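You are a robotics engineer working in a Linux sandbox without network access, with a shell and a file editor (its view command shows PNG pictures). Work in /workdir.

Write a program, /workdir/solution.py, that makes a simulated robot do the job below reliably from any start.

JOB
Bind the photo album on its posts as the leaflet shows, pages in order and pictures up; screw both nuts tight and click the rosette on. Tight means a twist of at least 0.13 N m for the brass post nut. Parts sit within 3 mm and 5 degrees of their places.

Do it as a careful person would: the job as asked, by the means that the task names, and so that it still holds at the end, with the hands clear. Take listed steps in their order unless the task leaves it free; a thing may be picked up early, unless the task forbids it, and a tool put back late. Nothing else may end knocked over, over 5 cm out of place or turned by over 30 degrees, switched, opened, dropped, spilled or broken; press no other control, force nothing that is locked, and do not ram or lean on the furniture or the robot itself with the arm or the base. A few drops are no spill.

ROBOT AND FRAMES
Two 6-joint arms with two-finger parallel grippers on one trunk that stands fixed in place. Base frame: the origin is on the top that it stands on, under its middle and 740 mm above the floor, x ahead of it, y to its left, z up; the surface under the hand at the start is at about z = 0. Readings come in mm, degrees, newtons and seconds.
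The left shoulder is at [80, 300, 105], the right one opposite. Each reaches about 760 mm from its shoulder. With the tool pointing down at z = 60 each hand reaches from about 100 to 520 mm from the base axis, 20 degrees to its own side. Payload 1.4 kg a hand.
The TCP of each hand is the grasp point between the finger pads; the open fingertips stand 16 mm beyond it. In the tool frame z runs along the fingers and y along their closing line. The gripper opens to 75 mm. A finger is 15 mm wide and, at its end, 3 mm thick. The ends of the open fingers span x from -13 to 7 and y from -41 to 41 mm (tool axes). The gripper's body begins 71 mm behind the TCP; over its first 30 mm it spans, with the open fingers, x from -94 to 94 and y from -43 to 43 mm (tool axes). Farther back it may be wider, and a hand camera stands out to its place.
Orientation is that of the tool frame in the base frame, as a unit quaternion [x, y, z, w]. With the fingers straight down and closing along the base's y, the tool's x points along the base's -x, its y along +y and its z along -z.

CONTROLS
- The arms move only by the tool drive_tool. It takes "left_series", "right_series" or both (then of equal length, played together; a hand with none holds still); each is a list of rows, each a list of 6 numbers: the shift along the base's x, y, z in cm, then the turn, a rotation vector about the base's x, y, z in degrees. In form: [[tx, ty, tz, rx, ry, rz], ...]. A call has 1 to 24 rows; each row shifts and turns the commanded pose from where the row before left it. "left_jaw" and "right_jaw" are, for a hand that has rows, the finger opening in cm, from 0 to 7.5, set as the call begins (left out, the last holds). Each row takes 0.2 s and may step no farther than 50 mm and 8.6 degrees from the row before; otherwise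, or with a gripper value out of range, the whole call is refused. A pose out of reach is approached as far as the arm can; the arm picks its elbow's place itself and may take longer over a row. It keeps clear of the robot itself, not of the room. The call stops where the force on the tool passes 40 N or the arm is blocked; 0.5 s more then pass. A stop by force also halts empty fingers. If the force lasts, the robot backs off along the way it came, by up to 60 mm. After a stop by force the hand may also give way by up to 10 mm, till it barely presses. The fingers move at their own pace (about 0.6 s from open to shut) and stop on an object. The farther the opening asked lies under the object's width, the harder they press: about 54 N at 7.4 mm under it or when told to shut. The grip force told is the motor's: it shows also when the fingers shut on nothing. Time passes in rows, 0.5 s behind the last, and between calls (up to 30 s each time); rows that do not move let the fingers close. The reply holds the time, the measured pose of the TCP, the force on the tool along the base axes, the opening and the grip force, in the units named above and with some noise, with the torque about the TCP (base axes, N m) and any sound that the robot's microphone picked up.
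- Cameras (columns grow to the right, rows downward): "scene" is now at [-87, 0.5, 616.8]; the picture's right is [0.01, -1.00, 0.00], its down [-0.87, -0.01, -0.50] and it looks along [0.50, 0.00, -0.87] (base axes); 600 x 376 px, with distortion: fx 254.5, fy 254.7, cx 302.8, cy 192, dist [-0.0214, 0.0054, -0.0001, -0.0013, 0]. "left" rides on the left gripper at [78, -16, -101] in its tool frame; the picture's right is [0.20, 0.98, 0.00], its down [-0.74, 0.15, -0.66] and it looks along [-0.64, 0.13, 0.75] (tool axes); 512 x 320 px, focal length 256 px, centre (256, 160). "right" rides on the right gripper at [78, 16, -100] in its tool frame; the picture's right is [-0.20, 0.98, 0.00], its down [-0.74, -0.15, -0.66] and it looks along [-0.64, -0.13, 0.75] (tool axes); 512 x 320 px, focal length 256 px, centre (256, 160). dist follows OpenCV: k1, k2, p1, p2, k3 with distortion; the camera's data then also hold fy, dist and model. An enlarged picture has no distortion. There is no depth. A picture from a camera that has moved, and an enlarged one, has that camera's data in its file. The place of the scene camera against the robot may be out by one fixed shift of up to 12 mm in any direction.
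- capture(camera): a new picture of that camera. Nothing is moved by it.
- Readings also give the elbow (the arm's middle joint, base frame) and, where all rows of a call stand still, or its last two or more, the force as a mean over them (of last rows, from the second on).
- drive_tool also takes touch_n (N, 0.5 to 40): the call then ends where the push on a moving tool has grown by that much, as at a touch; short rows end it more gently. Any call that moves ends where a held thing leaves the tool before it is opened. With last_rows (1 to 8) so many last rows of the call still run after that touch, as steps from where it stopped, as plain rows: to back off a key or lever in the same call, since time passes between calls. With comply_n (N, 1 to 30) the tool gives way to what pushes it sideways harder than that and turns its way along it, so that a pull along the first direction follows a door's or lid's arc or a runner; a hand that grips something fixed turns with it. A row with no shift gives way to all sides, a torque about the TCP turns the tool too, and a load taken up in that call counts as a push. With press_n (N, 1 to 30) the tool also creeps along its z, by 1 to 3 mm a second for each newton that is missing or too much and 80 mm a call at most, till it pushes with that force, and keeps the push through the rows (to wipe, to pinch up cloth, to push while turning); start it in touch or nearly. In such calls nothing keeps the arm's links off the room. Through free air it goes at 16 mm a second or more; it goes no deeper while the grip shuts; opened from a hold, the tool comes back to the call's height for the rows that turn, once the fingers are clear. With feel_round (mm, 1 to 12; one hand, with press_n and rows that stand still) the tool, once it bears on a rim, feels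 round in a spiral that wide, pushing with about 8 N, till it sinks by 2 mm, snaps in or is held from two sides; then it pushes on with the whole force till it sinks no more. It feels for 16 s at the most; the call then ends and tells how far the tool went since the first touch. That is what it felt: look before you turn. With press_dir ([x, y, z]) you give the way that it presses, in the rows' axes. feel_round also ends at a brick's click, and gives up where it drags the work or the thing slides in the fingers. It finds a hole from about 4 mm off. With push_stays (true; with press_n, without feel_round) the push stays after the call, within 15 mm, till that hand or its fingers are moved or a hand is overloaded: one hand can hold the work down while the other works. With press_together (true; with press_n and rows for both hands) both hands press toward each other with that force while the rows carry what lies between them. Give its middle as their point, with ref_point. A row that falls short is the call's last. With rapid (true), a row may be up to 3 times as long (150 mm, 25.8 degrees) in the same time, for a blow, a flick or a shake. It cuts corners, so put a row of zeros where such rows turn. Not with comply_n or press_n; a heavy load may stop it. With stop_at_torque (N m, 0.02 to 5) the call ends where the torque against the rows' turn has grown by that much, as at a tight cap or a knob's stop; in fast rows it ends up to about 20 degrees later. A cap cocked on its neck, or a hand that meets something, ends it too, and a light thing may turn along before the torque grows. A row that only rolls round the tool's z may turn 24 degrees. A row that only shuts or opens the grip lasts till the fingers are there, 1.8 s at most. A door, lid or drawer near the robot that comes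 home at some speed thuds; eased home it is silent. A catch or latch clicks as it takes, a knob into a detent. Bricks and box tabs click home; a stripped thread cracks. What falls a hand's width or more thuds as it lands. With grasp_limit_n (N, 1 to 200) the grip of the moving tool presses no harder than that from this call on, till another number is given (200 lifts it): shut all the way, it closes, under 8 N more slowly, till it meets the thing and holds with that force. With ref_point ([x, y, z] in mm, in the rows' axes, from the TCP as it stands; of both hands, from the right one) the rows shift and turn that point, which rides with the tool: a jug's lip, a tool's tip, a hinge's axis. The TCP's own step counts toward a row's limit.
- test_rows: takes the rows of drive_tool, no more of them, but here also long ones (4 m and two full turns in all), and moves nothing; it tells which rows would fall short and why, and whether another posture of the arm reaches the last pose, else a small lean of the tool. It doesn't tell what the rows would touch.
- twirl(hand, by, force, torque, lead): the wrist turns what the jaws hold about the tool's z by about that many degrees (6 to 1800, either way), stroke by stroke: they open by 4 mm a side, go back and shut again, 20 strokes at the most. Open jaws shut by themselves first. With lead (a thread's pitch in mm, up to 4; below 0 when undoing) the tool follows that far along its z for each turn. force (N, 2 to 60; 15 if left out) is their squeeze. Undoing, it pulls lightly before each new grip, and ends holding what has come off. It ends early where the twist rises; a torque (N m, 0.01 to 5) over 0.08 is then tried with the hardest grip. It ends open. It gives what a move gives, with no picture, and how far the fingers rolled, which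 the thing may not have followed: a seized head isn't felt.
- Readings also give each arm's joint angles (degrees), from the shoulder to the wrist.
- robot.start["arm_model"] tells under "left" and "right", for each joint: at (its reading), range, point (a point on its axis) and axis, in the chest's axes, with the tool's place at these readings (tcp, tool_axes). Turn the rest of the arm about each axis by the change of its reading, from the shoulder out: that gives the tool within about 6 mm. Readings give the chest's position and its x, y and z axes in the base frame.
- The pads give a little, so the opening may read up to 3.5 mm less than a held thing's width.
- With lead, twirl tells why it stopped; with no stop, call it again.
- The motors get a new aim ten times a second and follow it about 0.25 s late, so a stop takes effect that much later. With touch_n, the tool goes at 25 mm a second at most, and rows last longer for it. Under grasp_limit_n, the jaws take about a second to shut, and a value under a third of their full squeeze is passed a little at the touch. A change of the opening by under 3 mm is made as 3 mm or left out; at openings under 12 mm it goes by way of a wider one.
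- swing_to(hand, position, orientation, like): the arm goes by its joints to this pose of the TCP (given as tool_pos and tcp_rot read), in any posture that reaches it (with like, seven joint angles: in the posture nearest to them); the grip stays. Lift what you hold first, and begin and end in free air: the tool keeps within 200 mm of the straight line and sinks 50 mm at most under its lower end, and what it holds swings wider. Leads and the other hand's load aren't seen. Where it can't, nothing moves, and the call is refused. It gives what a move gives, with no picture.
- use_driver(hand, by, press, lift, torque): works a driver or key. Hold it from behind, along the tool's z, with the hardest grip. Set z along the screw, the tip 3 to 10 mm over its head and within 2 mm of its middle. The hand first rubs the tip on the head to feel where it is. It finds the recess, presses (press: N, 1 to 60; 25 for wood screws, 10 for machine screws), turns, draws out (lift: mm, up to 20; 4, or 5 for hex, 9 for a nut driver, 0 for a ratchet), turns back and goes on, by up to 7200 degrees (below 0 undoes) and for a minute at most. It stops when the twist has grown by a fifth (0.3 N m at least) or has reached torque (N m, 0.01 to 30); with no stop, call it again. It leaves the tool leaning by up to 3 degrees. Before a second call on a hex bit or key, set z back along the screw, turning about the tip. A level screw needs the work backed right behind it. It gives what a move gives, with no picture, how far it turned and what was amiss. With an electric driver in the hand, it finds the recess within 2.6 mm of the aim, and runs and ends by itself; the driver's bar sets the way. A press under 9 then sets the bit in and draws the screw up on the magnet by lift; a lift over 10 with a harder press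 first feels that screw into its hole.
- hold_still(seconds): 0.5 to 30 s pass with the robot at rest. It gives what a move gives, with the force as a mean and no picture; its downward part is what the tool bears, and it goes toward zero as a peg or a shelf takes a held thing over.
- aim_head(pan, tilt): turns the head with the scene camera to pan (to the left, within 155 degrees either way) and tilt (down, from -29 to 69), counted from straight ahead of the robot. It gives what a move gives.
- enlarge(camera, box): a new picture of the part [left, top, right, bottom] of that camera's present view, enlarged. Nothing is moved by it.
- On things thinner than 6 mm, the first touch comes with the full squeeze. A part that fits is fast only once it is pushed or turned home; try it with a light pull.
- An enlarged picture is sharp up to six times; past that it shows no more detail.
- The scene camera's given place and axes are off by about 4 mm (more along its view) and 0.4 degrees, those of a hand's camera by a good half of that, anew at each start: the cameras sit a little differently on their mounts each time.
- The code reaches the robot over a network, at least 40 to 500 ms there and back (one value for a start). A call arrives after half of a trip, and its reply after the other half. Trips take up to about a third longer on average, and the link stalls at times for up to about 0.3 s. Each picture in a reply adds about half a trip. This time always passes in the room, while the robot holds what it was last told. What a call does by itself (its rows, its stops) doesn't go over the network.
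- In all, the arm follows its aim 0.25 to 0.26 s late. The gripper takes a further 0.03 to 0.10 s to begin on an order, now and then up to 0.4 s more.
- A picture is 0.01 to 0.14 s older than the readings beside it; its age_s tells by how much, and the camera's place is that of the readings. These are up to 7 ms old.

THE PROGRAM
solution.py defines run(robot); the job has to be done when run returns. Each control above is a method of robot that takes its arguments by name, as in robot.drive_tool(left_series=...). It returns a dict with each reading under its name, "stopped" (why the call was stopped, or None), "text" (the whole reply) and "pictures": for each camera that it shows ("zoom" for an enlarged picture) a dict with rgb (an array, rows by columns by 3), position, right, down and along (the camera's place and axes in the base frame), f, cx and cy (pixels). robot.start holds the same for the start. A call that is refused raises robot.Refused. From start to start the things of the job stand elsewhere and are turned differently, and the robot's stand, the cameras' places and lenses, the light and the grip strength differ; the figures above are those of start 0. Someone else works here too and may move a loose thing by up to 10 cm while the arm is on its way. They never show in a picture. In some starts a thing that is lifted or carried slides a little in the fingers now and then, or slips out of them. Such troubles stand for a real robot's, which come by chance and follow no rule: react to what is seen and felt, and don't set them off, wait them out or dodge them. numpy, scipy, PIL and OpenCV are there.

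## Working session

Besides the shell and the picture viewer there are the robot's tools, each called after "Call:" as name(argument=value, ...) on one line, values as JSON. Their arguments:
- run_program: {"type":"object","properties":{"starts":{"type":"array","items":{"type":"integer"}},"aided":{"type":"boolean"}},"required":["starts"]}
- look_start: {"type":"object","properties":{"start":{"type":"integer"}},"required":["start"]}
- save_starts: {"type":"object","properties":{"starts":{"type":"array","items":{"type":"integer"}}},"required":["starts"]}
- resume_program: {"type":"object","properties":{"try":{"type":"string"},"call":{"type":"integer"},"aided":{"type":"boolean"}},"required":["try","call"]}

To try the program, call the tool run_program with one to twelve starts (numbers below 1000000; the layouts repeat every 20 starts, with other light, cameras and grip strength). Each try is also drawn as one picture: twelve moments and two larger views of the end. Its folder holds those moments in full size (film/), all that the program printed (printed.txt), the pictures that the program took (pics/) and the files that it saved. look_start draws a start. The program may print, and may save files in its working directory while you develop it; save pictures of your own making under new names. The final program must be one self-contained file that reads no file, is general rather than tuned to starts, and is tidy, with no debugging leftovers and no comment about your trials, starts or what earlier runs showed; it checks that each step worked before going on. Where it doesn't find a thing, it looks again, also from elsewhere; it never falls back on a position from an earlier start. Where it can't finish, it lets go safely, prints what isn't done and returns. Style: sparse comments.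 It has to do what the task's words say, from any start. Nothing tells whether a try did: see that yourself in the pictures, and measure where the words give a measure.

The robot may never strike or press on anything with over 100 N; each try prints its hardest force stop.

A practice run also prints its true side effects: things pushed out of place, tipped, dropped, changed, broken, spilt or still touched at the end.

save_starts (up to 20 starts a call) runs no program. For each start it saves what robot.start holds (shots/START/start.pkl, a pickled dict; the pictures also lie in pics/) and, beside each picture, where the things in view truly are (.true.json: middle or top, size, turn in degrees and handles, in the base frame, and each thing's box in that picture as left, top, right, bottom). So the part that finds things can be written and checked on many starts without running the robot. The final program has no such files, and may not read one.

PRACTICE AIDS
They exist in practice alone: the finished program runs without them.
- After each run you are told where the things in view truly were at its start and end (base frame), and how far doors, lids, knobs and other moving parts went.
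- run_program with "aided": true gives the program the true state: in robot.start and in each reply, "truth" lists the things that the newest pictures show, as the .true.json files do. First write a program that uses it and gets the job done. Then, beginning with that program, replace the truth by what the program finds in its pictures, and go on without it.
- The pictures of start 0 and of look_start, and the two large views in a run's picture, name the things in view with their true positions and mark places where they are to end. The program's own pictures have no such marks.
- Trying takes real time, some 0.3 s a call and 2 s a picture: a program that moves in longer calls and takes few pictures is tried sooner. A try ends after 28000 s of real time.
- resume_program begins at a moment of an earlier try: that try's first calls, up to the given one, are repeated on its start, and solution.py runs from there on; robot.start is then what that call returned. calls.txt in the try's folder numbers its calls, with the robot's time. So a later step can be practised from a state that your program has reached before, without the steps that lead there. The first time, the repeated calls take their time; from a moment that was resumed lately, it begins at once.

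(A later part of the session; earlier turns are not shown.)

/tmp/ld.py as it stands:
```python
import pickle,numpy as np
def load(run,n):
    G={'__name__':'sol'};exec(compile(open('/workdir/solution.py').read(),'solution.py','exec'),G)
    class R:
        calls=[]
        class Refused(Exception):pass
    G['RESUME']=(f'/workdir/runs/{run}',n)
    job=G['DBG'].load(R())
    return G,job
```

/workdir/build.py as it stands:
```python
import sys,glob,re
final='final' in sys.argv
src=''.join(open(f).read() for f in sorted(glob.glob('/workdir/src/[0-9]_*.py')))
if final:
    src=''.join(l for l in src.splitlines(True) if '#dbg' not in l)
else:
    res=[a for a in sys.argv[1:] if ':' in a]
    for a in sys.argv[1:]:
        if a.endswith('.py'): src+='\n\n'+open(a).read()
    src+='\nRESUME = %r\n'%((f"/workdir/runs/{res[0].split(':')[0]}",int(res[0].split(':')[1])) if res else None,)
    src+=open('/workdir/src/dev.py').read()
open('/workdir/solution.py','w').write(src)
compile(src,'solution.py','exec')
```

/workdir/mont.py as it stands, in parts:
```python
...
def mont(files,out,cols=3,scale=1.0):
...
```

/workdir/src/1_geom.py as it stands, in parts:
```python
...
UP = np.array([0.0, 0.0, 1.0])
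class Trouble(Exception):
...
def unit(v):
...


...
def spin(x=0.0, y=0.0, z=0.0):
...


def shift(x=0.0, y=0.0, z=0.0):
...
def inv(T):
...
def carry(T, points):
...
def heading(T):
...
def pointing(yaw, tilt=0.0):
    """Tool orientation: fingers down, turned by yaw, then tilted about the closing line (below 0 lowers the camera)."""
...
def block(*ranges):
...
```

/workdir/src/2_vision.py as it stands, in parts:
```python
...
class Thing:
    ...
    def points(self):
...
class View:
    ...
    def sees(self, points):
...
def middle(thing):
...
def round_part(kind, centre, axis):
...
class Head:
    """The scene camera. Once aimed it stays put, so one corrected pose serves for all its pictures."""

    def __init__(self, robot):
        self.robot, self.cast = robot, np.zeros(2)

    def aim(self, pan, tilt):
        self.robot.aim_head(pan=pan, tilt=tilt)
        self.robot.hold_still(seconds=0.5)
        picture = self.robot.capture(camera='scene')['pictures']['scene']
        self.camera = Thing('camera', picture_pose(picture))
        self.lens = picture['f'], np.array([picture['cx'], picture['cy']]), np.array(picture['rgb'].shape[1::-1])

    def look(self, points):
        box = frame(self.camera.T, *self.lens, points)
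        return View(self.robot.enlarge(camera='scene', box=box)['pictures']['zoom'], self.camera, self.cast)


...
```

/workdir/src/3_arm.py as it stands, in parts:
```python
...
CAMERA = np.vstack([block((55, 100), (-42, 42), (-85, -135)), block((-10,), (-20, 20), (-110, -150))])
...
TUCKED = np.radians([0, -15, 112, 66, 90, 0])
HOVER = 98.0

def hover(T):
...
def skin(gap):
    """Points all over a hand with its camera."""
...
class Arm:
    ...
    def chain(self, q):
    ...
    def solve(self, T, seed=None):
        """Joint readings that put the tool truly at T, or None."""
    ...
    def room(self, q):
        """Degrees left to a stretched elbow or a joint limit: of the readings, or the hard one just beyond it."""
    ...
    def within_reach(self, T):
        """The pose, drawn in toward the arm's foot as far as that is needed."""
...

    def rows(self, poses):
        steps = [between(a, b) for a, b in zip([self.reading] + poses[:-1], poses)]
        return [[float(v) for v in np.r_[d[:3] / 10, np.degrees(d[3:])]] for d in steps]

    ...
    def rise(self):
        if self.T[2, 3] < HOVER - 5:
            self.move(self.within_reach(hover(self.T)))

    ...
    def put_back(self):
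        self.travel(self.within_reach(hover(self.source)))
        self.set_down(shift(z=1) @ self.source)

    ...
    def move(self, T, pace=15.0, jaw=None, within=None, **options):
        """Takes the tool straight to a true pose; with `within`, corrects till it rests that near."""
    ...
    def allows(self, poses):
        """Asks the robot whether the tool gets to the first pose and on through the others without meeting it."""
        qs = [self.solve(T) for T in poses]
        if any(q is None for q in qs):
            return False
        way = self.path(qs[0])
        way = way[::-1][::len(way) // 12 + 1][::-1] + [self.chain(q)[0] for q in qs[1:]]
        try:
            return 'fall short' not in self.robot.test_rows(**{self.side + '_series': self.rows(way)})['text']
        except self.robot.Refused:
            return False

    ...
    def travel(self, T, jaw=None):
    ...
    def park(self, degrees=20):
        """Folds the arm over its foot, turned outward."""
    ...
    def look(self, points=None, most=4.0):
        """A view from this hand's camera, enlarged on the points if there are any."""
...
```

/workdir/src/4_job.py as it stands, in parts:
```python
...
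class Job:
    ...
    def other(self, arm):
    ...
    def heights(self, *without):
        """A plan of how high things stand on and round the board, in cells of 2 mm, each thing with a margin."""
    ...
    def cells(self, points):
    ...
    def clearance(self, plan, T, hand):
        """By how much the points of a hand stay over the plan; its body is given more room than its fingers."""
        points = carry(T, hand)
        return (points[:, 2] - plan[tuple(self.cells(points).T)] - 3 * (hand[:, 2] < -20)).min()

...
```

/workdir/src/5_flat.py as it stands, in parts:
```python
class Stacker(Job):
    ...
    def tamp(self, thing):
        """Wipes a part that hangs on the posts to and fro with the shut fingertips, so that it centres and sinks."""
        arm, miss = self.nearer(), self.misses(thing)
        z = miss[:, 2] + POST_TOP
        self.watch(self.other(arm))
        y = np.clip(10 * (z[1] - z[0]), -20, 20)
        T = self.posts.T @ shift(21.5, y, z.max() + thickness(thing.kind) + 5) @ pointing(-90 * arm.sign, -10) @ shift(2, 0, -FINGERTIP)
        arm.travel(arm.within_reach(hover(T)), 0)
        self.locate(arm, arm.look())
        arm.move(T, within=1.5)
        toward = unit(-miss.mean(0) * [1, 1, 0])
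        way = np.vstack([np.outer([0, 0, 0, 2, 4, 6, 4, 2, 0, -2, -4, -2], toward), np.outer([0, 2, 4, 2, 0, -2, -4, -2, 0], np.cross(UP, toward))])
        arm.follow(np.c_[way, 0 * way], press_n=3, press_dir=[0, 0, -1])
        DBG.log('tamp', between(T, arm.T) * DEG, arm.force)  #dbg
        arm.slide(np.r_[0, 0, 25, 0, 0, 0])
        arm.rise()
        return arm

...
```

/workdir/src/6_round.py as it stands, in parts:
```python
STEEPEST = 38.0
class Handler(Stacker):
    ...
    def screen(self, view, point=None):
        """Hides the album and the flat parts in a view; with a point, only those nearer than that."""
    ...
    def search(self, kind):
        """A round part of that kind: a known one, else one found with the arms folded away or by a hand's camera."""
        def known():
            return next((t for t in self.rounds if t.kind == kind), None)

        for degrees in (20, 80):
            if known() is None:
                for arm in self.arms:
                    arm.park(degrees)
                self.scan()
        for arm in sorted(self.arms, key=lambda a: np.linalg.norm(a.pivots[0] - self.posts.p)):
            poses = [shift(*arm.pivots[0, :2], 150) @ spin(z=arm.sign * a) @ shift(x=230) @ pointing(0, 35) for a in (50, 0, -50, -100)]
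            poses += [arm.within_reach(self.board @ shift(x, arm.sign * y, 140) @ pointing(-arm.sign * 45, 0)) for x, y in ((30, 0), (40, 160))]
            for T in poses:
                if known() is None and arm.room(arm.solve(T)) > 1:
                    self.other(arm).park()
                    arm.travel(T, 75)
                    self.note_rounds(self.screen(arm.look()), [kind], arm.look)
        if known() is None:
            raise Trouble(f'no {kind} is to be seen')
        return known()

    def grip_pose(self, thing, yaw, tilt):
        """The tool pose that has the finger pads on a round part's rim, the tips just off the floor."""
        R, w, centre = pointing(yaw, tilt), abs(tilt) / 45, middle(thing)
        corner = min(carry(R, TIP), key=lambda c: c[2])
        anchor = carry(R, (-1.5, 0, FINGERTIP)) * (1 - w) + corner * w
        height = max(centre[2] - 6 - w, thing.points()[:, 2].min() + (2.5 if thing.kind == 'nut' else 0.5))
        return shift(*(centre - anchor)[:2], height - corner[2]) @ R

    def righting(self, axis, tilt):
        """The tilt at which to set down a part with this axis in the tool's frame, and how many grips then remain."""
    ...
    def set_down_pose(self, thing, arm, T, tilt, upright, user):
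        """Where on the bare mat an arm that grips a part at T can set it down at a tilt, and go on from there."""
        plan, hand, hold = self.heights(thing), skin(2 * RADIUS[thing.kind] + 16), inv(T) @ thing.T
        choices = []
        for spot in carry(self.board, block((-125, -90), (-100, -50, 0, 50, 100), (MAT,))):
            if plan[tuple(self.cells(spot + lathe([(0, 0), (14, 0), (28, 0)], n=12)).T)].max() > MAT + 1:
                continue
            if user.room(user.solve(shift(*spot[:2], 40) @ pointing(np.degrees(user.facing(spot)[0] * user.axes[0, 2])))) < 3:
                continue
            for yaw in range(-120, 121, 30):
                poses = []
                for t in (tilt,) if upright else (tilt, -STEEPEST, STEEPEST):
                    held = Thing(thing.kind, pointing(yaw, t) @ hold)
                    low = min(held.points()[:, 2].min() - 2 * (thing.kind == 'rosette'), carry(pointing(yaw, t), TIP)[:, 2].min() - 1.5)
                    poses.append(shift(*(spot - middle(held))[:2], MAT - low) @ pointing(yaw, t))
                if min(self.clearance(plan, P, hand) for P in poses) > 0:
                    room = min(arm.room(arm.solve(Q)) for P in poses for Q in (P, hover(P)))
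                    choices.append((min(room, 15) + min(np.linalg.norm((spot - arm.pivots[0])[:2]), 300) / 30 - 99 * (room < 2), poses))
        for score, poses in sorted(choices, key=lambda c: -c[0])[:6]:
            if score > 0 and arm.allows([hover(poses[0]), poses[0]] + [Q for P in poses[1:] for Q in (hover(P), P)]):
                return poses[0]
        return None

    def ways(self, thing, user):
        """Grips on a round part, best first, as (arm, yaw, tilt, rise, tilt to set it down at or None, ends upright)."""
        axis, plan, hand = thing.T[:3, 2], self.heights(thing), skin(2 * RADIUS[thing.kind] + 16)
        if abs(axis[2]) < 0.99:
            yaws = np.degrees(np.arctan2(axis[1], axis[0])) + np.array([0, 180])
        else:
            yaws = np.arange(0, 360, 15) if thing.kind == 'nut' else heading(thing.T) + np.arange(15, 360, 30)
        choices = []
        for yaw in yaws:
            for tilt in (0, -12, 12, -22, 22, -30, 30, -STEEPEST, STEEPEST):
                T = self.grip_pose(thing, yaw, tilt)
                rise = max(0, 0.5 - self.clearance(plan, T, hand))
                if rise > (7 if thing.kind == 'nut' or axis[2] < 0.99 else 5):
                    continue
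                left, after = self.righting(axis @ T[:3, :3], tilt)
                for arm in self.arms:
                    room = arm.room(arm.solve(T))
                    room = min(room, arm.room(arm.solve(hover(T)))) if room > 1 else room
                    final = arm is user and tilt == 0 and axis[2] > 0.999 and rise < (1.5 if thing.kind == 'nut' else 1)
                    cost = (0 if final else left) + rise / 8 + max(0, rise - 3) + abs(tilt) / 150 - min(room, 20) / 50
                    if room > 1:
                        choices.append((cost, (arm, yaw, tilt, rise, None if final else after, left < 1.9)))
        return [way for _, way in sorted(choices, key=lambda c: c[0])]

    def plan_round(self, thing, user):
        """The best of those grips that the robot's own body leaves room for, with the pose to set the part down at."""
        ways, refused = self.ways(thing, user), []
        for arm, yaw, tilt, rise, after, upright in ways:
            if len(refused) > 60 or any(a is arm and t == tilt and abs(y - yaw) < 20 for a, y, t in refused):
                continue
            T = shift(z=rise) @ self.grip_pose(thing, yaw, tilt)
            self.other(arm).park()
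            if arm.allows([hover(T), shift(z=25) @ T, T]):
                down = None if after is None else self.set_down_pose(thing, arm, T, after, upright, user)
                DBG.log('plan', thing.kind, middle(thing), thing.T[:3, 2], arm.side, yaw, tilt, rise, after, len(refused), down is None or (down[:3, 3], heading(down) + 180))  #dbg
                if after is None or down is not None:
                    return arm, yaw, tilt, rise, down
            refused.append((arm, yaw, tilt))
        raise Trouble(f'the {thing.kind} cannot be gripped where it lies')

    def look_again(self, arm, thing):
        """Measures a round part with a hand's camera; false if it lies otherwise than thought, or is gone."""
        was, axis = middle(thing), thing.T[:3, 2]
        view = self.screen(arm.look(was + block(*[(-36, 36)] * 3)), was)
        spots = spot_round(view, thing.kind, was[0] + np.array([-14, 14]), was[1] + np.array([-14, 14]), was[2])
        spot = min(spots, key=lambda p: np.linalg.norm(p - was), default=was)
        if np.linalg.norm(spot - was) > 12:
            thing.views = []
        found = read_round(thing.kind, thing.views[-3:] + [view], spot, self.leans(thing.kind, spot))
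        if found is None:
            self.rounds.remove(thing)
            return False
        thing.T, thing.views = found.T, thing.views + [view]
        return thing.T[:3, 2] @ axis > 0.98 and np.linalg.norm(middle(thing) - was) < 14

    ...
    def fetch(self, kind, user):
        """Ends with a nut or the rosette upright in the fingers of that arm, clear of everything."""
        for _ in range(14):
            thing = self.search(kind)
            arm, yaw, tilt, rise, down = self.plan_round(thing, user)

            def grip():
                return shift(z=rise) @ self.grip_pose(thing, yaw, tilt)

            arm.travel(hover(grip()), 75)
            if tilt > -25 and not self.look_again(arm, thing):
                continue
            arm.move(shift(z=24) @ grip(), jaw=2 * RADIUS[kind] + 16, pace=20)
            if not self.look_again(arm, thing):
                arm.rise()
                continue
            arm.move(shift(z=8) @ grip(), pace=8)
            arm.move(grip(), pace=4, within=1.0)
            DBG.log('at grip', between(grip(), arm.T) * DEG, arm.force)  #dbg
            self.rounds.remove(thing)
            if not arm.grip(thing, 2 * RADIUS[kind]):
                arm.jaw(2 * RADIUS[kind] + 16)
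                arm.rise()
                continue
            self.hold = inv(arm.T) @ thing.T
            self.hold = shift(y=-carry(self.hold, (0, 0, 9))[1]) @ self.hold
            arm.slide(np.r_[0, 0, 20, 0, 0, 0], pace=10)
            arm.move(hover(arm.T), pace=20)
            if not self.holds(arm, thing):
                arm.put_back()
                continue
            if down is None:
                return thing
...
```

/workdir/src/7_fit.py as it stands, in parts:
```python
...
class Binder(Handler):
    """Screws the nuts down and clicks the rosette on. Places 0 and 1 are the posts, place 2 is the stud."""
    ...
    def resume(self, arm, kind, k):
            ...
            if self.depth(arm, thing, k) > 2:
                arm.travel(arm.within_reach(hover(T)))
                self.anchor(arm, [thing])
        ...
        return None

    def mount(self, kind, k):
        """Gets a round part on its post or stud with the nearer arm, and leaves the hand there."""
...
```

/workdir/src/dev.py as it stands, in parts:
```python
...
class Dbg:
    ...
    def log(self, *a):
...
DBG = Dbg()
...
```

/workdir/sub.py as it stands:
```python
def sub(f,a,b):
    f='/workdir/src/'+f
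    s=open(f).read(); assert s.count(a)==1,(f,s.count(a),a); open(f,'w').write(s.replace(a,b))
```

```bash
cd /workdir && cat > /tmp/e4.py <<'E'
from sub import sub
sub('6_round.py', '''            poses = [shift(*arm.pivots[0, :2], 150) @ spin(z=arm.sign * a) @ shift(x=230) @ pointing(0, 35) for a in (50, 0, -50, -100)]
''', '''            poses = [shift(*arm.pivots[0, :2], 150) @ spin(z=arm.sign * a) @ shift(x=230) @ pointing(arm.sign * roll)
                     for a, roll in ((10, 105), (40, -105), (100, -105), (-30, -105))]
''')
E
PYTHONPATH=/workdir python3 /tmp/e4.py && python3 build.py 042_start78:1094 && sed -n 470,566p runs/042_start78/log.txt | grep -E "miss \[|Trouble|posts \[|in hand|set down" | cut -c1-200 | tail -n 45
```

```text
[586 686s 729r] in hand [-1.34  0.58  2.65  1.24 -0.63  0.47] (151, 0.66) 55.1
[588 686s 730r] posts [346.46 184.35   9.  ] -0.09 [(30, 1.0), (33, 0.97)] top [-0.13 -0.76 36.69  0.02 -0.76 -0.07] [(212, 0.89), (154, 0.83)]
[591 689s 733r] miss [ 1.39 -1.84 18.33  2.05 -1.85 16.82] 0.87 [-3.   1.5 -1.1] sent -56.0 floor -16.0 
[594 692s 735r] miss [0.66 0.55 5.38 0.46 0.54 4.47] 0.53 [0.1 0.8 0.2] sent -56.0 floor -16.0 
[597 694s 737r] miss [-0.22  0.16  1.63 -0.06  0.16  1.4 ] 0.14 [0.1 0.5 0.8] sent -56.0 floor -16.0 
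[600 696s 740r] miss [ 0.04  0.22 -4.69  0.28  0.22 -4.86] 0.1 [-0.1  0.5  1.5] sent -5.0 floor -16.0 
[603 702s 768r] miss [  0.83   0.58  -9.58   0.86   0.57 -10.07] 0.79 [-1.  -1.  11.8] sent -16.0 floor -16.0 CAUGHT
[606 704s 776r] miss [ 0.86  0.75 -6.41  0.57  0.74 -6.92] 0.51 [-1.8  0.  -2.3] sent -56.0 floor -16.0 
[609 711s 813r] miss [  1.5   -0.53  -9.8    1.    -0.56 -12.23] 1.44 [ 1.2 -1.4 11.8] sent -16.0 floor -16.0 CAUGHT
[612 713s 821r] miss [ 1.14 -0.22 -6.74  0.7  -0.22 -7.41] 0.54 [-1.9  0.9 -1.3] sent -56.0 floor -16.0 
[615 719s 847r] miss [  0.11  -0.21 -10.13   0.38  -0.22 -11.54] 0.96 [ 1.1 -0.6 10. ] sent -16.0 floor -16.0 CAUGHT
[618 721s 855r] miss [ 0.33 -0.62 -6.87  0.57 -0.62 -7.38] 0.3 [ 1.  -0.6  0.4] sent -56.0 floor -16.0 
[621 727s 891r] miss [  0.39   0.12  -9.97   0.74   0.1  -12.02] 1.19 [ 0.  -1.   9.1] sent -16.0 floor -16.0 CAUGHT
[624 730s 900r] miss [ 0.61  0.44 -7.26  0.46  0.43 -8.69] 0.84 [ 1.4 -0.6 -0.7] sent -56.0 floor -16.0 
[627 736s 936r] miss [  0.89  -0.03 -10.19   1.51  -0.04 -11.3 ] 1.46 [-3.5  1.6  7.6] sent -16.0 floor -16.0 CAUGHT
[630 738s 948r] miss [-0.13 -0.76 -7.28 -0.54 -0.76 -6.97] 0.56 [-2.8  2.1 -1.2] sent -56.0 floor -16.0 
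[633 744s 984r] miss [ 0.05 -0.26 -9.53 -0.35 -0.26 -9.94] 0.36 [-2.   1.4  7.2] sent -16.0 floor -16.0 CAUGHT
[636 746s 994r] miss [-0.11 -0.75 -5.66 -0.68 -0.76 -6.37] 0.55 [-1.1  0.7 -2. ] sent -56.0 floor -16.0 
[639 753s 1023r] miss [  0.17   0.15 -10.55  -0.14   0.14  -9.6 ] 0.65 [-2.8  0.3  8. ] sent -16.0 floor -16.0 CAUGHT
[642 755s 1032r] miss [ 0.13 -0.11 -7.54  0.47 -0.11 -8.24] 0.61 [ 1.5 -1.8 -0.3] sent -56.0 floor -16.0 
[645 761s 1060r] miss [  0.48   0.22 -10.14   0.47   0.22 -10.21] 0.13 [ 0.9 -2.1  7.2] sent -16.0 floor -16.0 CAUGHT
[648 763s 1069r] miss [ 0.02  0.39 -6.19  0.65  0.39 -6.83] 0.42 [-0.3 -1.2 -2.3] sent -56.0 floor -16.0 
[651 770s 1104r] miss [  0.11   0.48  -9.84   0.     0.48 -10.54] 0.77 [ 1.3 -1.9  7.3] sent -16.0 floor -16.0 CAUGHT
[654 772s 1115r] miss [-0.09  0.3  -4.48 -0.11  0.29 -4.46] 0.63 [-2.   0.1  0. ] sent -56.0 floor -16.0 
[657 778s 1151r] miss [ -0.28   0.23  -9.44  -1.08   0.22 -10.17] 0.69 [-1.9  0.3  7.7] sent -16.0 floor -16.0 CAUGHT
Trouble with the cover part: the cover part does not go on the posts.
    raise Trouble(f'the {thing.kind} part does not go on the posts')
<run_path>.Trouble: the cover part does not go on the posts
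[668 796s 1177r] in hand [-0.05 -0.26 -0.68 -7.74 -0.22  0.1 ] (143, 0.72) 55.1
[670 796s 1179r] posts [347.18 185.18   9.  ] 0.05 [(30, 1.0), (33, 0.97)] top [ 0.24 -0.46 36.58  0.05 -0.87 -0.04] [(133, 0.56), (113, 0.6)]
[673 800s 1182r] miss [-5.86 -7.42 10.07 -2.97 -8.18 21.7 ] 6.93 [-3.1  1.9 -1.2] sent -56.0 floor -16.0 
[676 802s 1184r] miss [-0.63  3.82  3.31 -2.17  3.63  6.95] 3.67 [-0.6  0.6 -0.3] sent -56.0 floor -16.0 
[679 805s 1186r] miss [-0.69  0.41  4.95 -1.04  0.08  6.13] 4.99 [ 3.3 -2.5  0.4] sent -56.0 floor -16.0 
[682 807s 1188r] miss [ 0.05  2.25  1.9  -1.36  1.27  4.07] 8.76 [ 2.3 -2.   0.8] sent -56.0 floor -16.0 
[685 809s 1191r] miss [6.49 5.4  2.56 2.97 2.45 6.21] 15.41 [-3.   0.4 -2. ] sent -56.0 floor -16.0 
Trouble with the cover part: the cover part is not seen in the fingers.
```

Call:
resume_program(try="042_start78", call=1094, aided=true)

```text
start 78: the program ran to its end; ended at 1628 s after 397 calls; force stops 0; side effects: none; picture: runs/043_start78/film.png
truly, at the start (base frame, mm): blue album page middle [341.0, 382.0, 23.0], turned -90.0 degrees; brown spacer strip middle [255.0, -8.0, 21.0], turned -90.0 degrees; yellow album page middle [515.0, -8.0, 23.0], turned -90.0 degrees; brown spacer strip middle [305.0, -8.0, 21.0], turned -90.0 degrees; pink album page middle [515.0, 382.0, 23.0], turned -90.0 degrees; brown spacer strip middle [355.0, -8.0, 21.0], turned -90.0 degrees; green album page middle [254.0, 382.0, 23.0], turned -90.0 degrees; brown spacer strip middle [455.0, 187.0, 21.0], turned -90.0 degrees; orange album page middle [428.0, -8.0, 23.0], turned -90.0 degrees; brown spacer strip middle [505.0, 187.0, 21.0], turned -90.0 degrees; teal front cover middle [428.0, 382.0, 24.0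], turned -90.0 degrees; brass post nut middle [150.0, 266.0, 7.0], turned -58.0 degrees; brass post nut middle [156.0, -12.0, 7.0], turned 51.0 degrees; letter w block middle [418.0, -257.0, 21.0], turned -91.0 degrees; letter t block middle [344.0, -257.0, 21.0], turned -87.0 degrees; letter n block middle [492.0, -257.0, 21.0], turned -95.0 degrees
truly, at the end (base frame, mm): blue album page middle [349.0, 188.0, 17.0], turned -91.0 degrees; yellow album page middle [350.0, 188.0, 24.0], turned -91.0 degrees; pink album page middle [350.0, 188.0, 31.0], turned -90.0 degrees; green album page middle [350.0, 188.0, 38.0], turned -90.0 degrees; orange album page middle [351.0, 188.0, 45.0], turned -90.0 degrees; teal front cover middle [351.0, 189.0, 54.0], turned -90.0 degrees; brass post nut middle [370.0, 238.0, 61.0], turned -22.0 degrees; brass post nut middle [370.0, 138.0, 61.0], turned 68.0 degrees; red rosette stud middle [122.0, 362.0, 6.0], turned -70.0 degrees; iron chase middle [350.0, -417.0, 17.0], turned -90.0 degrees; letter o block middle [270.0, -257.0, 21.0], turned -96.0 degrees; green project board middle [380.0, -417.0, 9.0], turned -90.0 degrees; letter t block middle [344.0, -257.0, 21.0], turned -87.0 degrees; red ribbon spool middle [254.0, 539.0, 32.0], turned 0.0 degrees; yellow ribbon spool middle [171.0, 539.0, 32.0], turned 0.0 degrees; letter w block middle [418.0, -257.0, 21.0], turned -91.0 degrees
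 Trouble(f'the {thing.kind} cannot be gripped where it lies')
<run_path>.Trouble: the rosette cannot be gripped where it lies

Not done: the rosette.
 real 143s
```

```bash
cd /workdir && grep -E "^\[|^Trouble" runs/043_start78/log.txt | grep -v "TROUBLE\|SAVED" | cut -c1-220 | head -40
```

```text
[1112 1472s 2214r]    axis [ 0.93 -0.36  0.  ] 127.9 127.95
[1112 1472s 2214r]    evidence 1.69
[1112 1472s 2215r]    axis [ 0.95 -0.31  0.  ] 128.45 129.23
[1112 1472s 2215r]    evidence 2.0
[1112 1472s 2215r]    round rosette [127.23 373.71  14.26] [ 0. -0.  1.] (27, 0.84) 129.39
[1173 1472s 2230r] plan rosette [120.07 377.04   6.  ] [ 0. -0.  1.] left 17.43 38.0 4.61 38.0 59 (array([257.06, 141.11,  33.43]), 90.0)
[1175 1494s 2232r]    axis [ 0.78 -0.63  0.  ] 295.08 439.17
[1175 1494s 2232r]    evidence 1.75
[1175 1494s 2233r]    axis [ 0.78 -0.63  0.  ] 292.9 434.4
[1175 1494s 2233r]    evidence 1.73
[1175 1494s 2233r]    round rosette [118.12 376.1    7.82] [ 0. -0.  1.] (61, 1.0) 300.04
[1177 1496s 2234r]    axis [ 0.71 -0.71  0.  ] 454.37 727.72
[1177 1496s 2234r]    evidence 1.69
[1177 1496s 2234r]    axis [ 0.71 -0.71  0.  ] 452.72 725.95
[1177 1496s 2234r]    evidence 1.7
[1177 1496s 2234r]    round rosette [118.61 375.83   7.95] [ 0. -0.  1.] (57, 1.0) 294.11
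[1179 1499s 2237r] at grip [-1.22  0.3   5.17 -0.22  0.58  0.07] [ 2.5  0.6 18. ]
[1180 1502s 2244r] gripped rosette 0.0 [ 5.   0.  11.4]
[1182 1505s 2250r] short left 22.88 6.57 [ 0.2  0.3 -1.3]
Trouble with the rosette: the left hand is held up.
[1203 1532s 2265r]    axis [ 0.93 -0.36  0.  ] 226.96 224.82
[1203 1532s 2265r]    evidence 1.52
[1203 1532s 2265r]    axis [ 0.89 -0.45  0.  ] 234.22 232.5
[1203 1532s 2265r]    evidence 1.52
[1203 1532s 2265r]    round rosette [122.74 360.16   9.79] [ 0. -0.  1.] (45, 0.7) 235.34
Trouble with the rosette: the rosette cannot be gripped where it lies.
Trouble with the rosette: the rosette cannot be gripped where it lies.
Trouble with the rosette: the rosette cannot be gripped where it lies.
Trouble with the rosette: the rosette cannot be gripped where it lies.
Trouble with the rosette: the rosette cannot be gripped where it lies.
```

View /workdir/runs/043_start78/film.png

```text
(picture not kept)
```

```bash
cd /workdir && python3 - <<'E'
import pickle,cv2,os
r=pickle.load(open('/workdir/runs/043_start78/rec.pkl','rb'))
out=[]
for i in range(1095,1204):
    c=r[i]
    if c and c[2].get('pictures') and c[1].get('camera')=='left':
        p=list(c[2]['pictures'].values())[0];f=f'/tmp/p_{i}.png';cv2.imwrite(f,cv2.imdecode(p['rgb'],1)[...,::-1]);out.append(f)
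print(out)
os.system('python3 mont.py /tmp/m.png 3 1.0 '+' '.join(out))
import collections
print(collections.Counter(c[2]['text'][:150] if 0 else __import__('re').sub(r'[\d.]+','#',c[2].get('text',''))[:260] for c in r[1113:1173] if c[0]=='test_rows').most_common(4))
E
```

```text
['/tmp/p_1111.png', '/tmp/p_1112.png', '/tmp/p_1175.png', '/tmp/p_1177.png', '/tmp/p_1202.png', '/tmp/p_1203.png']
[("left hand would fall short: row #, #, # (row #: the arm would meet the robot's body; short by # mm and # degrees; no clear posture reaches the last pose from here)", 12), ("left hand would fall short: row #, #, #, # (row #: the arm would meet the robot's body; short by # mm and # degrees; no clear posture reaches the last pose from here)", 9), ("left hand would fall short: row #, # (row #: the arm would meet the robot's body; short by # mm and # degrees; no clear posture reaches the last pose from here)", 7), ("left hand would fall short: row #, #, #, #, #, # (row #: the arm would meet the robot's body; short by # mm and # degrees; no clear posture reaches the last pose from here)", 6)]
```

View /tmp/m.png

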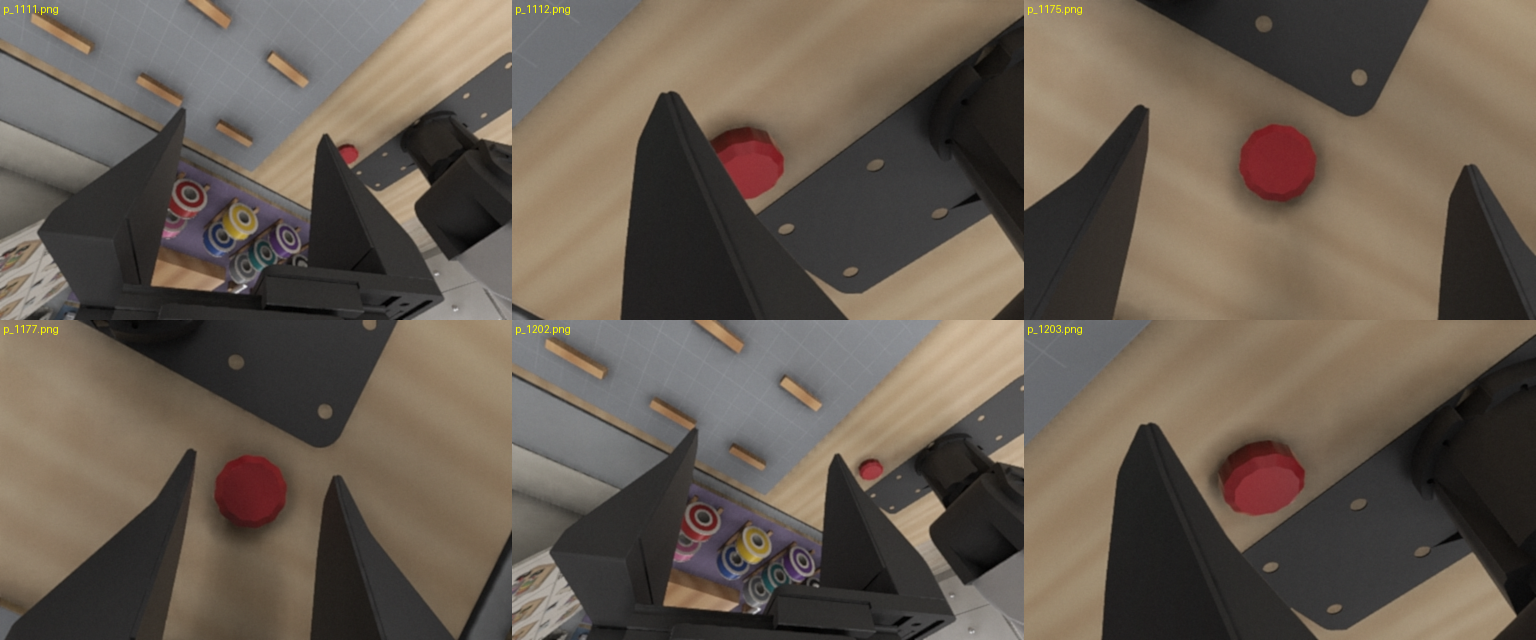

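```bash
cd /workdir && grep -E " plan |at grip|short" runs/042_start78/log.txt | sed -n '12,40p' | cut -c1-200; cat build.py; cat > /tmp/x.py <<'E'
def work(self):
    arm=self.arms[0]
    self.arms[1].park(); arm.park()
    for c in ((120,377,6),):
      th=round_part('rosette',np.array(c,float),UP)
      plan, hand = self.heights(th), skin(44)
      for side in (-20,-10,0,10,20):
        print('side',side)
        for tilt in (-38,-30,-20,-10,0,10,20,30,38):
            s=''
            for yaw in range(-75,201,15):
                T=self.grip_pose(th,yaw,tilt)
                P=shift(*c);T=P@spin(z=yaw)@spin(x=side)@spin(z=-yaw)@inv(P)@T
                if arm.room(arm.solve(T))<1: s+=' .';continue
                s+=' O' if arm.allows([shift(z=25)@T,T]) else ' x'
            print('%4d'%tilt,s)
Binder.work=work
E
python3 build.py 042_start78:1094 /tmp/x.py
```

```text
[701 828s 1211r] short left 7.41 0.67 [-1.   0.  -0.1]
[728 872s 1247r] at grip [ 0.54  0.98 -0.34  0.16 -0.03  0.14] [ 0.5 -0.3  0.6]
[801 970s 1588r] plan nut [153.04 -13.96   9.5 ] [-0.  0.  1.] left 180 0 0 None 0 True
[809 982s 1596r] at grip [ 0.4  -0.45  0.2  -0.24 -0.08  0.22] [-0.2 -0.8  0.5]
[948 1193s 2116r] plan nut [147.32 264.83   9.5 ] [0. 0. 1.] left 0 12 0 12.0 18 (array([256.69,  85.45,  29.83]), 240.0)
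[954 1207s 2122r]    reply left None {'left hand out of reach, approached as far as the arm can': "row 1 (row 1: the arm would meet the robot's body; short by 3.0 mm and 0.0 degrees)"}
[954 1207s 2122r] short left 9.35 0.25 [-0.2 -0.5  1. ]
[955 1208s 2122r]    reply left None {'left hand out of reach, approached as far as the arm can': "row 1 (row 1: the arm would meet the robot's body; short by 3.0 mm and 0.0 degrees)"}
[955 1208s 2122r] short left 9.34 0.25 [-1.  -1.5  1.5]
[956 1209s 2122r]    reply left None {'left hand out of reach, approached as far as the arm can': "row 1 (row 1: the arm would meet the robot's body; short by 4.0 mm and 0.0 degrees)"}
[956 1209s 2122r] short left 9.34 0.25 [-1.   0.   0.6]
[957 1210s 2123r]    reply left None {'left hand out of reach, approached as far as the arm can': "row 1 (row 1: the arm would meet the robot's body; short by 3.0 mm and 0.0 degrees)"}
[957 1210s 2123r] short left 9.34 0.25 [-1.3 -0.4  1.2]
[957 1210s 2123r] at grip [ 1.11 -0.29  9.27 -0.09  0.23  0.05] [-1.3 -0.4  1.2]
[974 1235s 2152r] plan nut [261.15  87.1   18.5 ] [ 0. -0.  1.] left 45 0 0 None 0 True
[981 1249s 2162r] at grip [ 0.31 -0.39 -0.5  -0.35 -0.41 -0.03] [ 3.6 -1.6  4.8]
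import sys,glob,re
final='final' in sys.argv
src=''.join(open(f).read() for f in sorted(glob.glob('/workdir/src/[0-9]_*.py')))
if final:
    src=''.join(l for l in src.splitlines(True) if '#dbg' not in l)
else:
    res=[a for a in sys.argv[1:] if ':' in a]
    for a in sys.argv[1:]:
        if a.endswith('.py'): src+='\n\n'+open(a).read()
    src+='\nRESUME = %r\n'%((f"/workdir/runs/{res[0].split(':')[0]}",int(res[0].split(':')[1])) if res else None,)
    src+=open('/workdir/src/dev.py').read()
open('/workdir/solution.py','w').write(src)
compile(src,'solution.py','exec')
```

Call:
resume_program(try="042_start78", call=1094, aided=true)

```text
start 78: the program ran to its end; ended at 1640 s after 718 calls; force stops 0; side effects: none; picture: runs/044_start78/film.png
truly, at the start (base frame, mm): blue album page middle [341.0, 382.0, 23.0], turned -90.0 degrees; brown spacer strip middle [255.0, -8.0, 21.0], turned -90.0 degrees; yellow album page middle [515.0, -8.0, 23.0], turned -90.0 degrees; brown spacer strip middle [305.0, -8.0, 21.0], turned -90.0 degrees; pink album page middle [515.0, 382.0, 23.0], turned -90.0 degrees; brown spacer strip middle [355.0, -8.0, 21.0], turned -90.0 degrees; green album page middle [254.0, 382.0, 23.0], turned -90.0 degrees; brown spacer strip middle [455.0, 187.0, 21.0], turned -90.0 degrees; orange album page middle [428.0, -8.0, 23.0], turned -90.0 degrees; brown spacer strip middle [505.0, 187.0, 21.0], turned -90.0 degrees; teal front cover middle [428.0, 382.0, 24.0], turned -90.0 degrees; brass post nut middle [150.0, 266.0, 7.0], turned -58.0 degrees; brass post nut middle [156.0, -12.0, 7.0], turned 51.0 degrees; letter w block middle [418.0, -257.0, 21.0], turned -91.0 degrees; letter t block middle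 [344.0, -257.0, 21.0], turned -87.0 degrees; letter n block middle [492.0, -257.0, 21.0], turned -95.0 degrees
truly, at the end (base frame, mm): blue album page middle [349.0, 188.0, 17.0], turned -91.0 degrees; yellow album page middle [350.0, 188.0, 24.0], turned -91.0 degrees; pink album page middle [350.0, 188.0, 31.0], turned -90.0 degrees; green album page middle [350.0, 188.0, 38.0], turned -90.0 degrees; orange album page middle [351.0, 188.0, 45.0], turned -90.0 degrees; teal front cover middle [351.0, 189.0, 54.0], turned -90.0 degrees; brass post nut middle [370.0, 238.0, 61.0], turned -22.0 degrees; brass post nut middle [370.0, 138.0, 61.0], turned 68.0 degrees; iron chase middle [350.0, -417.0, 17.0], turned -90.0 degrees; letter o block middle [270.0, -257.0, 21.0], turned -96.0 degrees; green project board middle [380.0, -417.0, 9.0], turned -90.0 degrees; letter t block middle [344.0, -257.0, 21.0], turned -87.0 degrees; red ribbon spool middle [254.0, 539.0, 32.0], turned 0.0 degrees; yellow ribbon spool middle [171.0, 539.0, 32.0], turned 0.0 degrees; letter w block middle [418.0, -257.0, 21.0], turned -91.0 degrees; letter k block middle [270.0, -182.0, 21.0], turned -85.0 degrees
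O O O x x x x x x
  20  x x x x x x x x O O O O O x x x x x x
  30  x x x x x x x O O O O O O x x x x x x
  38  x x x x x x x O O O O O O O x x x x x
 real 174s
```

```bash
cd /workdir; python3 -c "print('    ',''.join('%2d'%(abs(y)//15%100) for y in range(-75,201,15)))"; cat runs/044_start78/log.txt | cut -c1-100; python3 - <<'E'
import pickle
r=pickle.load(open('/workdir/runs/043_start78/rec.pkl','rb'))
for i in range(1173,1190):
    c=r[i]
    if c[0]=='drive_tool': print(i,len(c[1].get('left_series',[])),c[2]['left_tool_pos'],c[2]['left_joint angles'],c[2]['left_force'],c[2]['left_torque'],c[2]['stopped'])
E
```

```text
      5 4 3 2 1 0 1 2 3 4 5 6 7 8 910111213
side -20
 -38  . . . x x x x x x x x . . . . . . . .
 -30  . x x x x x x x x x x x . . . . . . .
 -20  O O x x x O O x x x x x x x x . . . .
 -10  O O O O O O O x x x x x x x x x . . .
   0  x O O O O O O x x x x x x x x x x . .
  10  x O O O O O O x x x x x x x x x x x .
  20  x O O O O O O O x x x x x x x x x . .
  30  x x O O O O O O O O x x x x x x x . .
  38  x x O O O O O O O O O x x x x x x . .
side -10
 -38  . . . x x x x x x x . x x . . . . . .
 -30  . . x x x x x x x x x x x x . . . . .
 -20  . x x x x x x x x x x x x x x . . . .
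 -10  x x x x O O x x x x x x x x x x x . .
   0  x x x O O O x x x x x x x x x x x x .
  10  x x O O O O x x x x x x x x x x x x x
  20  x x O O O O x x x x x x x x x x x x x
  30  x x O O O O O O O O O x x x x x x x .
  38  x x O O O O O O O O O x x x x x x x .
side 0
 -38  . . . . x x x x x x x x x x . . . . .
 -30  . . . x x x x x x x x x x x x . . . .
 -20  . . x x x x x x x x x x x x x x . . .
 -10  . x x x x x x x x x x x x x x x x . .
   0  x x x x x x x x x x x x x x x x x x .
  10  x x x x O x x x x x x x x x x x x x x
  20  x x x O O x x x x x O x x x x x x x x
  30  x x x O x x x x O O O O x x x x x x x
  38  x x O O x O O O O O O O x x x x x x .
side 10
 -38  . . . . . x x . x x x x x x . . . . .
 -30  . . . . x x x x x x x x x x x . . . .
 -20  . . x x x x x x x x x x x x x x x . .
 -10  . x x x x x x x x x x x x x x x x x .
   0  x x x x x x x x x x x x x x x x x x x
  10  x x x x x x x x x x O x x x x x x x x
  20  x x x x x x x x x O O O x x x x x x x
  30  x x x x x x x x O O O O x x x x x x x
  38  x x x x x x x O O O O O x x x x x x x
side 20
 -38  . . . . . . . x x x x x x x O . . . .
 -30  . . . . x x x x x x x x O O O x . . .
 -20  . . . x x x x x x x x O O O x x x . .
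 -10  . . x x x x x x x x O O O O x x x x .
   0  . x x x x x x x x O O O O O x x x x x
  10  x x x x x x x x x O O O O x x x x x x
  20  x x x x x x x x O O O O O x x x x x x
  30  x x x x x x x O O O O O O x x x x x x
  38  x x x x x x x O O O O O O O x x x x x
1174 16 [129.6, 382.3, 91.5] [-33.2, 6.4, 0.0, 122.8, 86.5, 98.0, -9.8] [0.9, -0.9, 0.4] [0.03, -0.08, 0.07] None
1176 4 [126.3, 380.1, 43.3] [-32.8, 12.6, 0.0, 129.2, 75.1, 98.3, -10.1] [-0.3, -0.5, 1.1] [0.0, 0.05, 0.01] None
1178 4 [127.2, 380.8, 27.7] [-32.9, 14.7, 0.0, 130.5, 71.1, 98.2, -10.2] [0.5, 0.6, 1.0] [0.02, 0.04, -0.02] None
1179 3 [126.3, 380.1, 25.3] [-33.0, 15.4, 0.0, 130.7, 70.7, 98.1, -10.2] [2.5, 0.6, 18.0] [0.81, -1.85, -0.04] None
1180 2 [123.8, 374.5, 27.9] [-32.8, 15.8, 0.0, 131.0, 71.8, 96.7, -11.2] [5.0, 0.0, 11.4] [0.34, -0.92, -0.33] None
1181 2 [125.8, 363.4, 32.0] [-32.2, 15.5, 0.0, 130.9, 73.5, 92.9, -13.2] [9.0, -10.1, 18.1] [1.14, -1.94, -1.62] None
1182 5 [129.9, 378.5, 75.8] [-32.6, 7.8, 0.0, 125.2, 82.9, 97.1, -10.3] [0.2, 0.3, -1.3] [0.02, -0.05, 0.0] None
1183 4 [133.0, 393.7, 64.4] [-32.8, 8.5, 0.0, 125.6, 78.8, 101.7, -7.3] [-1.2, -0.8, 0.4] [-0.08, 0.02, -0.04] None
1186 2 [133.3, 393.9, 64.1] [-32.8, 8.4, 0.0, 125.6, 78.7, 101.7, -7.3] [0.5, 0.3, 0.2] [-0.05, 0.02, -0.02] None
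1187 3 [133.4, 393.6, 89.6] [-32.7, 5.6, 0.0, 122.3, 84.7, 101.7, -7.2] [-1.1, -0.9, -1.6] [0.02, -0.07, 0.02] None
1188 9 [271.9, 379.9, 146.7] [-20.2, -15.3, 0.0, 112.2, 66.7, 90.4, -0.5] [-0.5, 0.2, -1.8] [0.03, 0.07, -0.04] None
```

```bash
cd /tmp && cat > /tmp/a.py <<'E'
from ld import *
G,j=load('042_start78',1094);globals().update({k:v for k,v in G.items() if k[:2]!='__'})
arm=j.arms[0];L=open('/workdir/runs/044_start78/log.txt').read().splitlines()
c=(120,377,6);th=round_part('rosette',np.array(c,float),UP);rows=[]
def seg(P,a,b):
    t=np.clip((P-a)@(b-a)/((b-a)@(b-a)),0,1);return np.linalg.norm(P-a-t[:,None]*(b-a),axis=1).min()
for l in L:
    if l.startswith('side'): side=int(l.split()[1]);continue
    w=l.split();tilt=int(w[0])
    for yaw,m in zip(range(-75,201,15),w[1:]):
        if m=='.':continue
        T=j.grip_pose(th,yaw,tilt);P=shift(*c);T=P@spin(z=yaw)@spin(x=side)@spin(z=-yaw)@inv(P)@T
        q=arm.solve(T);piv=arm.chain(q)[1];X=carry(T,skin(44))
        rows.append((m=='O',seg(X,np.r_[piv[0][:2],0],piv[1]),seg(X,piv[1],piv[2]),side,tilt,yaw))
r=np.array(rows,float);print(arm.pivots[:3])
d=np.minimum(r[:,1],r[:,2])
for lo in range(0,100,5):
    k=(d>=lo)&(d<lo+5);print(lo,int(r[k,0].sum()),int(k.sum()))
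E
python3 /tmp/a.py
```

```text
[[ 59.7 300.1  64.2]
 [ 79.7 300.  105.1]
 [190.5 299.6 344.7]]
0 2 224
5 2 65
10 5 57
15 2 25
20 9 54
25 16 54
30 16 38
35 23 56
40 14 35
45 19 38
50 18 32
55 10 22
60 7 9
65 3 5
70 1 1
75 0 0
80 0 0
85 0 0
90 0 0
95 0 0
```

```bash
cd /tmp && cat >> /tmp/a.py <<'E'
F=[]
for m,_,_,side,tilt,yaw in rows:
    T=j.grip_pose(th,yaw,tilt);P=shift(*c);T=P@spin(z=yaw)@spin(x=side)@spin(z=-yaw)@inv(P)@T
    rad=lambda X:np.linalg.norm(np.atleast_2d(carry(T,X))[:,:2]-arm.pivots[0,:2],axis=1).min()
    F.append([rad(CAMERA),rad(arm.mount[:3,3]),rad((0,0,-100)),rad(block((-94,94),(-43,43),(-71,-101))),rad(block((-80,12),(-50,50),(-56,-95))),rad(block((-60,60),(0,),(-85,))),rad(block((0,),(-60,60),(-85,)))])
F=np.array(F);y=r[:,0]>0
from itertools import combinations
for cs in list(combinations(range(7),1))+list(combinations(range(7),2)):
    best=(0,)
    import itertools
    for ts in itertools.product(*[np.arange(40,160,4)]*len(cs)):
        p=np.all(F[:,cs]>ts,axis=1);f=2*(p&y).sum()/(p.sum()+y.sum())
        if f>best[0]:best=(round(f,2),ts,int((p&y).sum()),int(p.sum()))
    if best[0]>0.7:print(cs,best)
E
python3 /tmp/a.py | tail -n +24
```

```text
(no output)
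```

```bash
cd /workdir && cat > /tmp/e5.py <<'E'
from sub import sub
sub('3_arm.py', '''    def rows(self, poses):''', '''    def above(self, T):
        """A pose to hover at over another: within reach, and clear of the arm's own foot."""
        away = (T[:3, 3] - self.pivots[0]) * [1, 1, 0]
        return self.within_reach(shift(*unit(away) * max(0, CRAMPED - np.linalg.norm(away))) @ hover(T))

    def rows(self, poses):''')
sub('3_arm.py', 'HOVER = 98.0', 'HOVER, CRAMPED = 98.0, 145.0')
sub('3_arm.py', 'self.move(self.within_reach(hover(self.T)))', 'self.move(self.above(self.T))')
sub('3_arm.py', 'self.travel(self.within_reach(hover(self.source)))', 'self.travel(self.above(self.source))')
sub('5_flat.py', 'arm.travel(arm.within_reach(hover(T)), 0)', 'arm.travel(arm.above(T), 0)')
sub('7_fit.py', 'arm.travel(arm.within_reach(hover(T)))', 'arm.travel(arm.above(T))')
sub('4_job.py', '''        points = carry(T, hand)
        return (points[:, 2] - plan[tuple(self.cells(points).T)] - 3 * (hand[:, 2] < -20)).min()''',
'''        points = carry(T, hand)
        return (points[:, 2] - plan[tuple(self.cells(points).T)] - (2 + np.abs(hand[:, 0]) / 14) * (hand[:, 2] < -20)).min()''')
sub('6_round.py', '''    def grip_pose(self, thing, yaw, tilt):
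        """The tool pose that has the finger pads on a round part's rim, the tips just off the floor."""
        R, w, centre = pointing(yaw, tilt), abs(tilt) / 45, middle(thing)''', '''    def grip_pose(self, thing, yaw, tilt, roll):
        """The tool pose that has the finger pads on a round part's rim, the tips just off the floor."""
        R, w, centre = spin(z=yaw) @ spin(x=roll) @ pointing(0, tilt), abs(tilt) / 45, middle(thing)''')
sub('6_round.py', '''        """Grips on a round part, best first, as (arm, yaw, tilt, rise, tilt to set it down at or None, ends upright)."""''',
'''        """Grips on a round part, best first, as (arm, angles, rise, tilt to set it down at or None, ends upright)."""''')
sub('6_round.py', '''        choices = []
        for yaw in yaws:
            for tilt in (0, -12, 12, -22, 22, -30, 30, -STEEPEST, STEEPEST):
                T = self.grip_pose(thing, yaw, tilt)
                rise = max(0, 0.5 - self.clearance(plan, T, hand))
                if rise > (7 if thing.kind == 'nut' or axis[2] < 0.99 else 5):
                    continue
                left, after = self.righting(axis @ T[:3, :3], tilt)
                for arm in self.arms:
                    room = arm.room(arm.solve(T))
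                    room = min(room, arm.room(arm.solve(hover(T)))) if room > 1 else room
                    final = arm is user and tilt == 0 and axis[2] > 0.999 and rise < (1.5 if thing.kind == 'nut' else 1)
                    cost = (0 if final else left) + rise / 8 + max(0, rise - 3) + abs(tilt) / 150 - min(room, 20) / 50
                    if room > 1:
                        choices.append((cost, (arm, yaw, tilt, rise, None if final else after, left < 1.9)))
        return [way for _, way in sorted(choices, key=lambda c: c[0])]
''', '''        cramped = min(np.linalg.norm((thing.p - arm.pivots[0])[:2]) for arm in self.arms) < CRAMPED
        choices = []
        for yaw, tilt, roll in product(yaws, (0, -12, 12, -22, 22, -30, 30, -STEEPEST, STEEPEST), (0, -10, 10) if cramped else (0,)):
            T = self.grip_pose(thing, yaw, tilt, roll)
            rise = max(0, 0.5 - self.clearance(plan, T, hand))
            if rise > (7 if thing.kind == 'nut' or axis[2] < 0.99 else 5):
                continue
            left, after = self.righting(axis @ T[:3, :3], tilt)
            for arm in self.arms:
                room = arm.room(arm.solve(T))
                room = min(room, arm.room(arm.solve(arm.above(T)))) if room > 1 else room
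                final = arm is user and tilt == roll == 0 and axis[2] > 0.999 and rise < (1.5 if thing.kind == 'nut' else 1)
                cost = (0 if final else left) + rise / 8 + max(0, rise - 3) + abs(tilt) / 150 - min(room, 20) / 50
                if room > 1:
                    choices.append((cost, (arm, (yaw, tilt, roll), rise, None if final else after, left < 1.9)))
        return [way for _, way in sorted(choices, key=lambda c: c[0])]
''')
sub('6_round.py', '''        ways, refused = self.ways(thing, user), []
        for arm, yaw, tilt, rise, after, upright in ways:
            if len(refused) > 60 or any(a is arm and t == tilt and abs(y - yaw) < 20 for a, y, t in refused):
                continue
            T = shift(z=rise) @ self.grip_pose(thing, yaw, tilt)
            self.other(arm).park()
            if arm.allows([hover(T), shift(z=25) @ T, T]):
                down = None if after is None else self.set_down_pose(thing, arm, T, after, upright, user)
                DBG.log('plan', thing.kind, middle(thing), thing.T[:3, 2], arm.side, yaw, tilt, rise, after, len(refused), down is None or (down[:3, 3], heading(down) + 180))  #dbg
                if after is None or down is not None:
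                    return arm, yaw, tilt, rise, down
            refused.append((arm, yaw, tilt))
        raise Trouble(f'the {thing.kind} cannot be gripped where it lies')
''', '''        ways = self.ways(thing, user)[:300]
        for spare, (arm, angles, rise, after, upright) in product((7, 0), ways):
            T = shift(z=rise) @ self.grip_pose(thing, *angles)
            self.other(arm).park()
            if arm.allows([arm.above(T), shift(z=25) @ T, T, shift(*spare * unit((arm.pivots[0] - thing.p) * [1, 1, 0] - 60 * UP)) @ T]):
                down = None if after is None else self.set_down_pose(thing, arm, T, after, upright, user)
                DBG.log('plan', thing.kind, middle(thing), thing.T[:3, 2], arm.side, angles, rise, after, spare, down is None or (down[:3, 3], heading(down) + 180))  #dbg
                if after is None or down is not None:
                    return arm, angles, rise, down
        raise Trouble(f'the {thing.kind} cannot be gripped where it lies')
''')
sub('6_round.py', '''        view = self.screen(arm.look(was + block(*[(-36, 36)] * 3)), was)
''', '''        view = self.screen(arm.look(was + block(*[(-36, 36)] * 3)), was)
        if not view.sees(was + block(*[(-5, 5)] * 3)).any():
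            return True
''')
sub('6_round.py', '''            arm, yaw, tilt, rise, down = self.plan_round(thing, user)

            def grip():
                return shift(z=rise) @ self.grip_pose(thing, yaw, tilt)

            arm.travel(hover(grip()), 75)
            if tilt > -25 and not''', '''            arm, angles, rise, down = self.plan_round(thing, user)

            def grip():
                return shift(z=rise) @ self.grip_pose(thing, *angles)

            arm.travel(arm.above(grip()), 75)
            if angles[1] > -25 and not''')
sub('6_round.py', 'arm.move(hover(arm.T), pace=20)', 'arm.move(arm.above(arm.T), pace=20)')
E
PYTHONPATH=/workdir python3 /tmp/e5.py && python3 build.py 042_start78:1094 && cat /tmp/st.py | head -30; for s in 70 78 72 60 75 76 79 63 68 71 73; do python3 /tmp/st.py 042_start$s; done 2>&1 | cut -c1-250
```

```text
import re,sys,glob,numpy as np
tot=[];
for f in sorted(glob.glob(f'runs/{sys.argv[1]}_start*/log.txt')):
    seqs=[];cur=None
    for l in open(f):
        if re.match(r'\[\d+ \d+s \d+r\] grips',l): who=l.split()[4][:2]+l.split()[5][0]
        if re.match(r'\[\d+ \d+s \d+r\] posts \[.* top',l): cur=[who if 'who' in dir() else '?',''];seqs.append(cur)
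        m=re.match(r'\[\d+ \d+s \d+r\] miss \[([^\]]*)\]',l)
        if m and cur is not None:
            v=np.array(m.group(1).split(),float); z=max(v[2],v[5])
            cur[1]+= ('A' if z>0.5 else 'T' if z>-2.5 else 'm' if z>-10.5 else 'S' if z>-13 else 'L') if 'CAUGHT' in l else '.'
    print(f.split('/')[1][4:],' '.join(a+':'+re.sub(r'\.+',lambda m:str(len(m.group())),b) for a,b in seqs if b))
```

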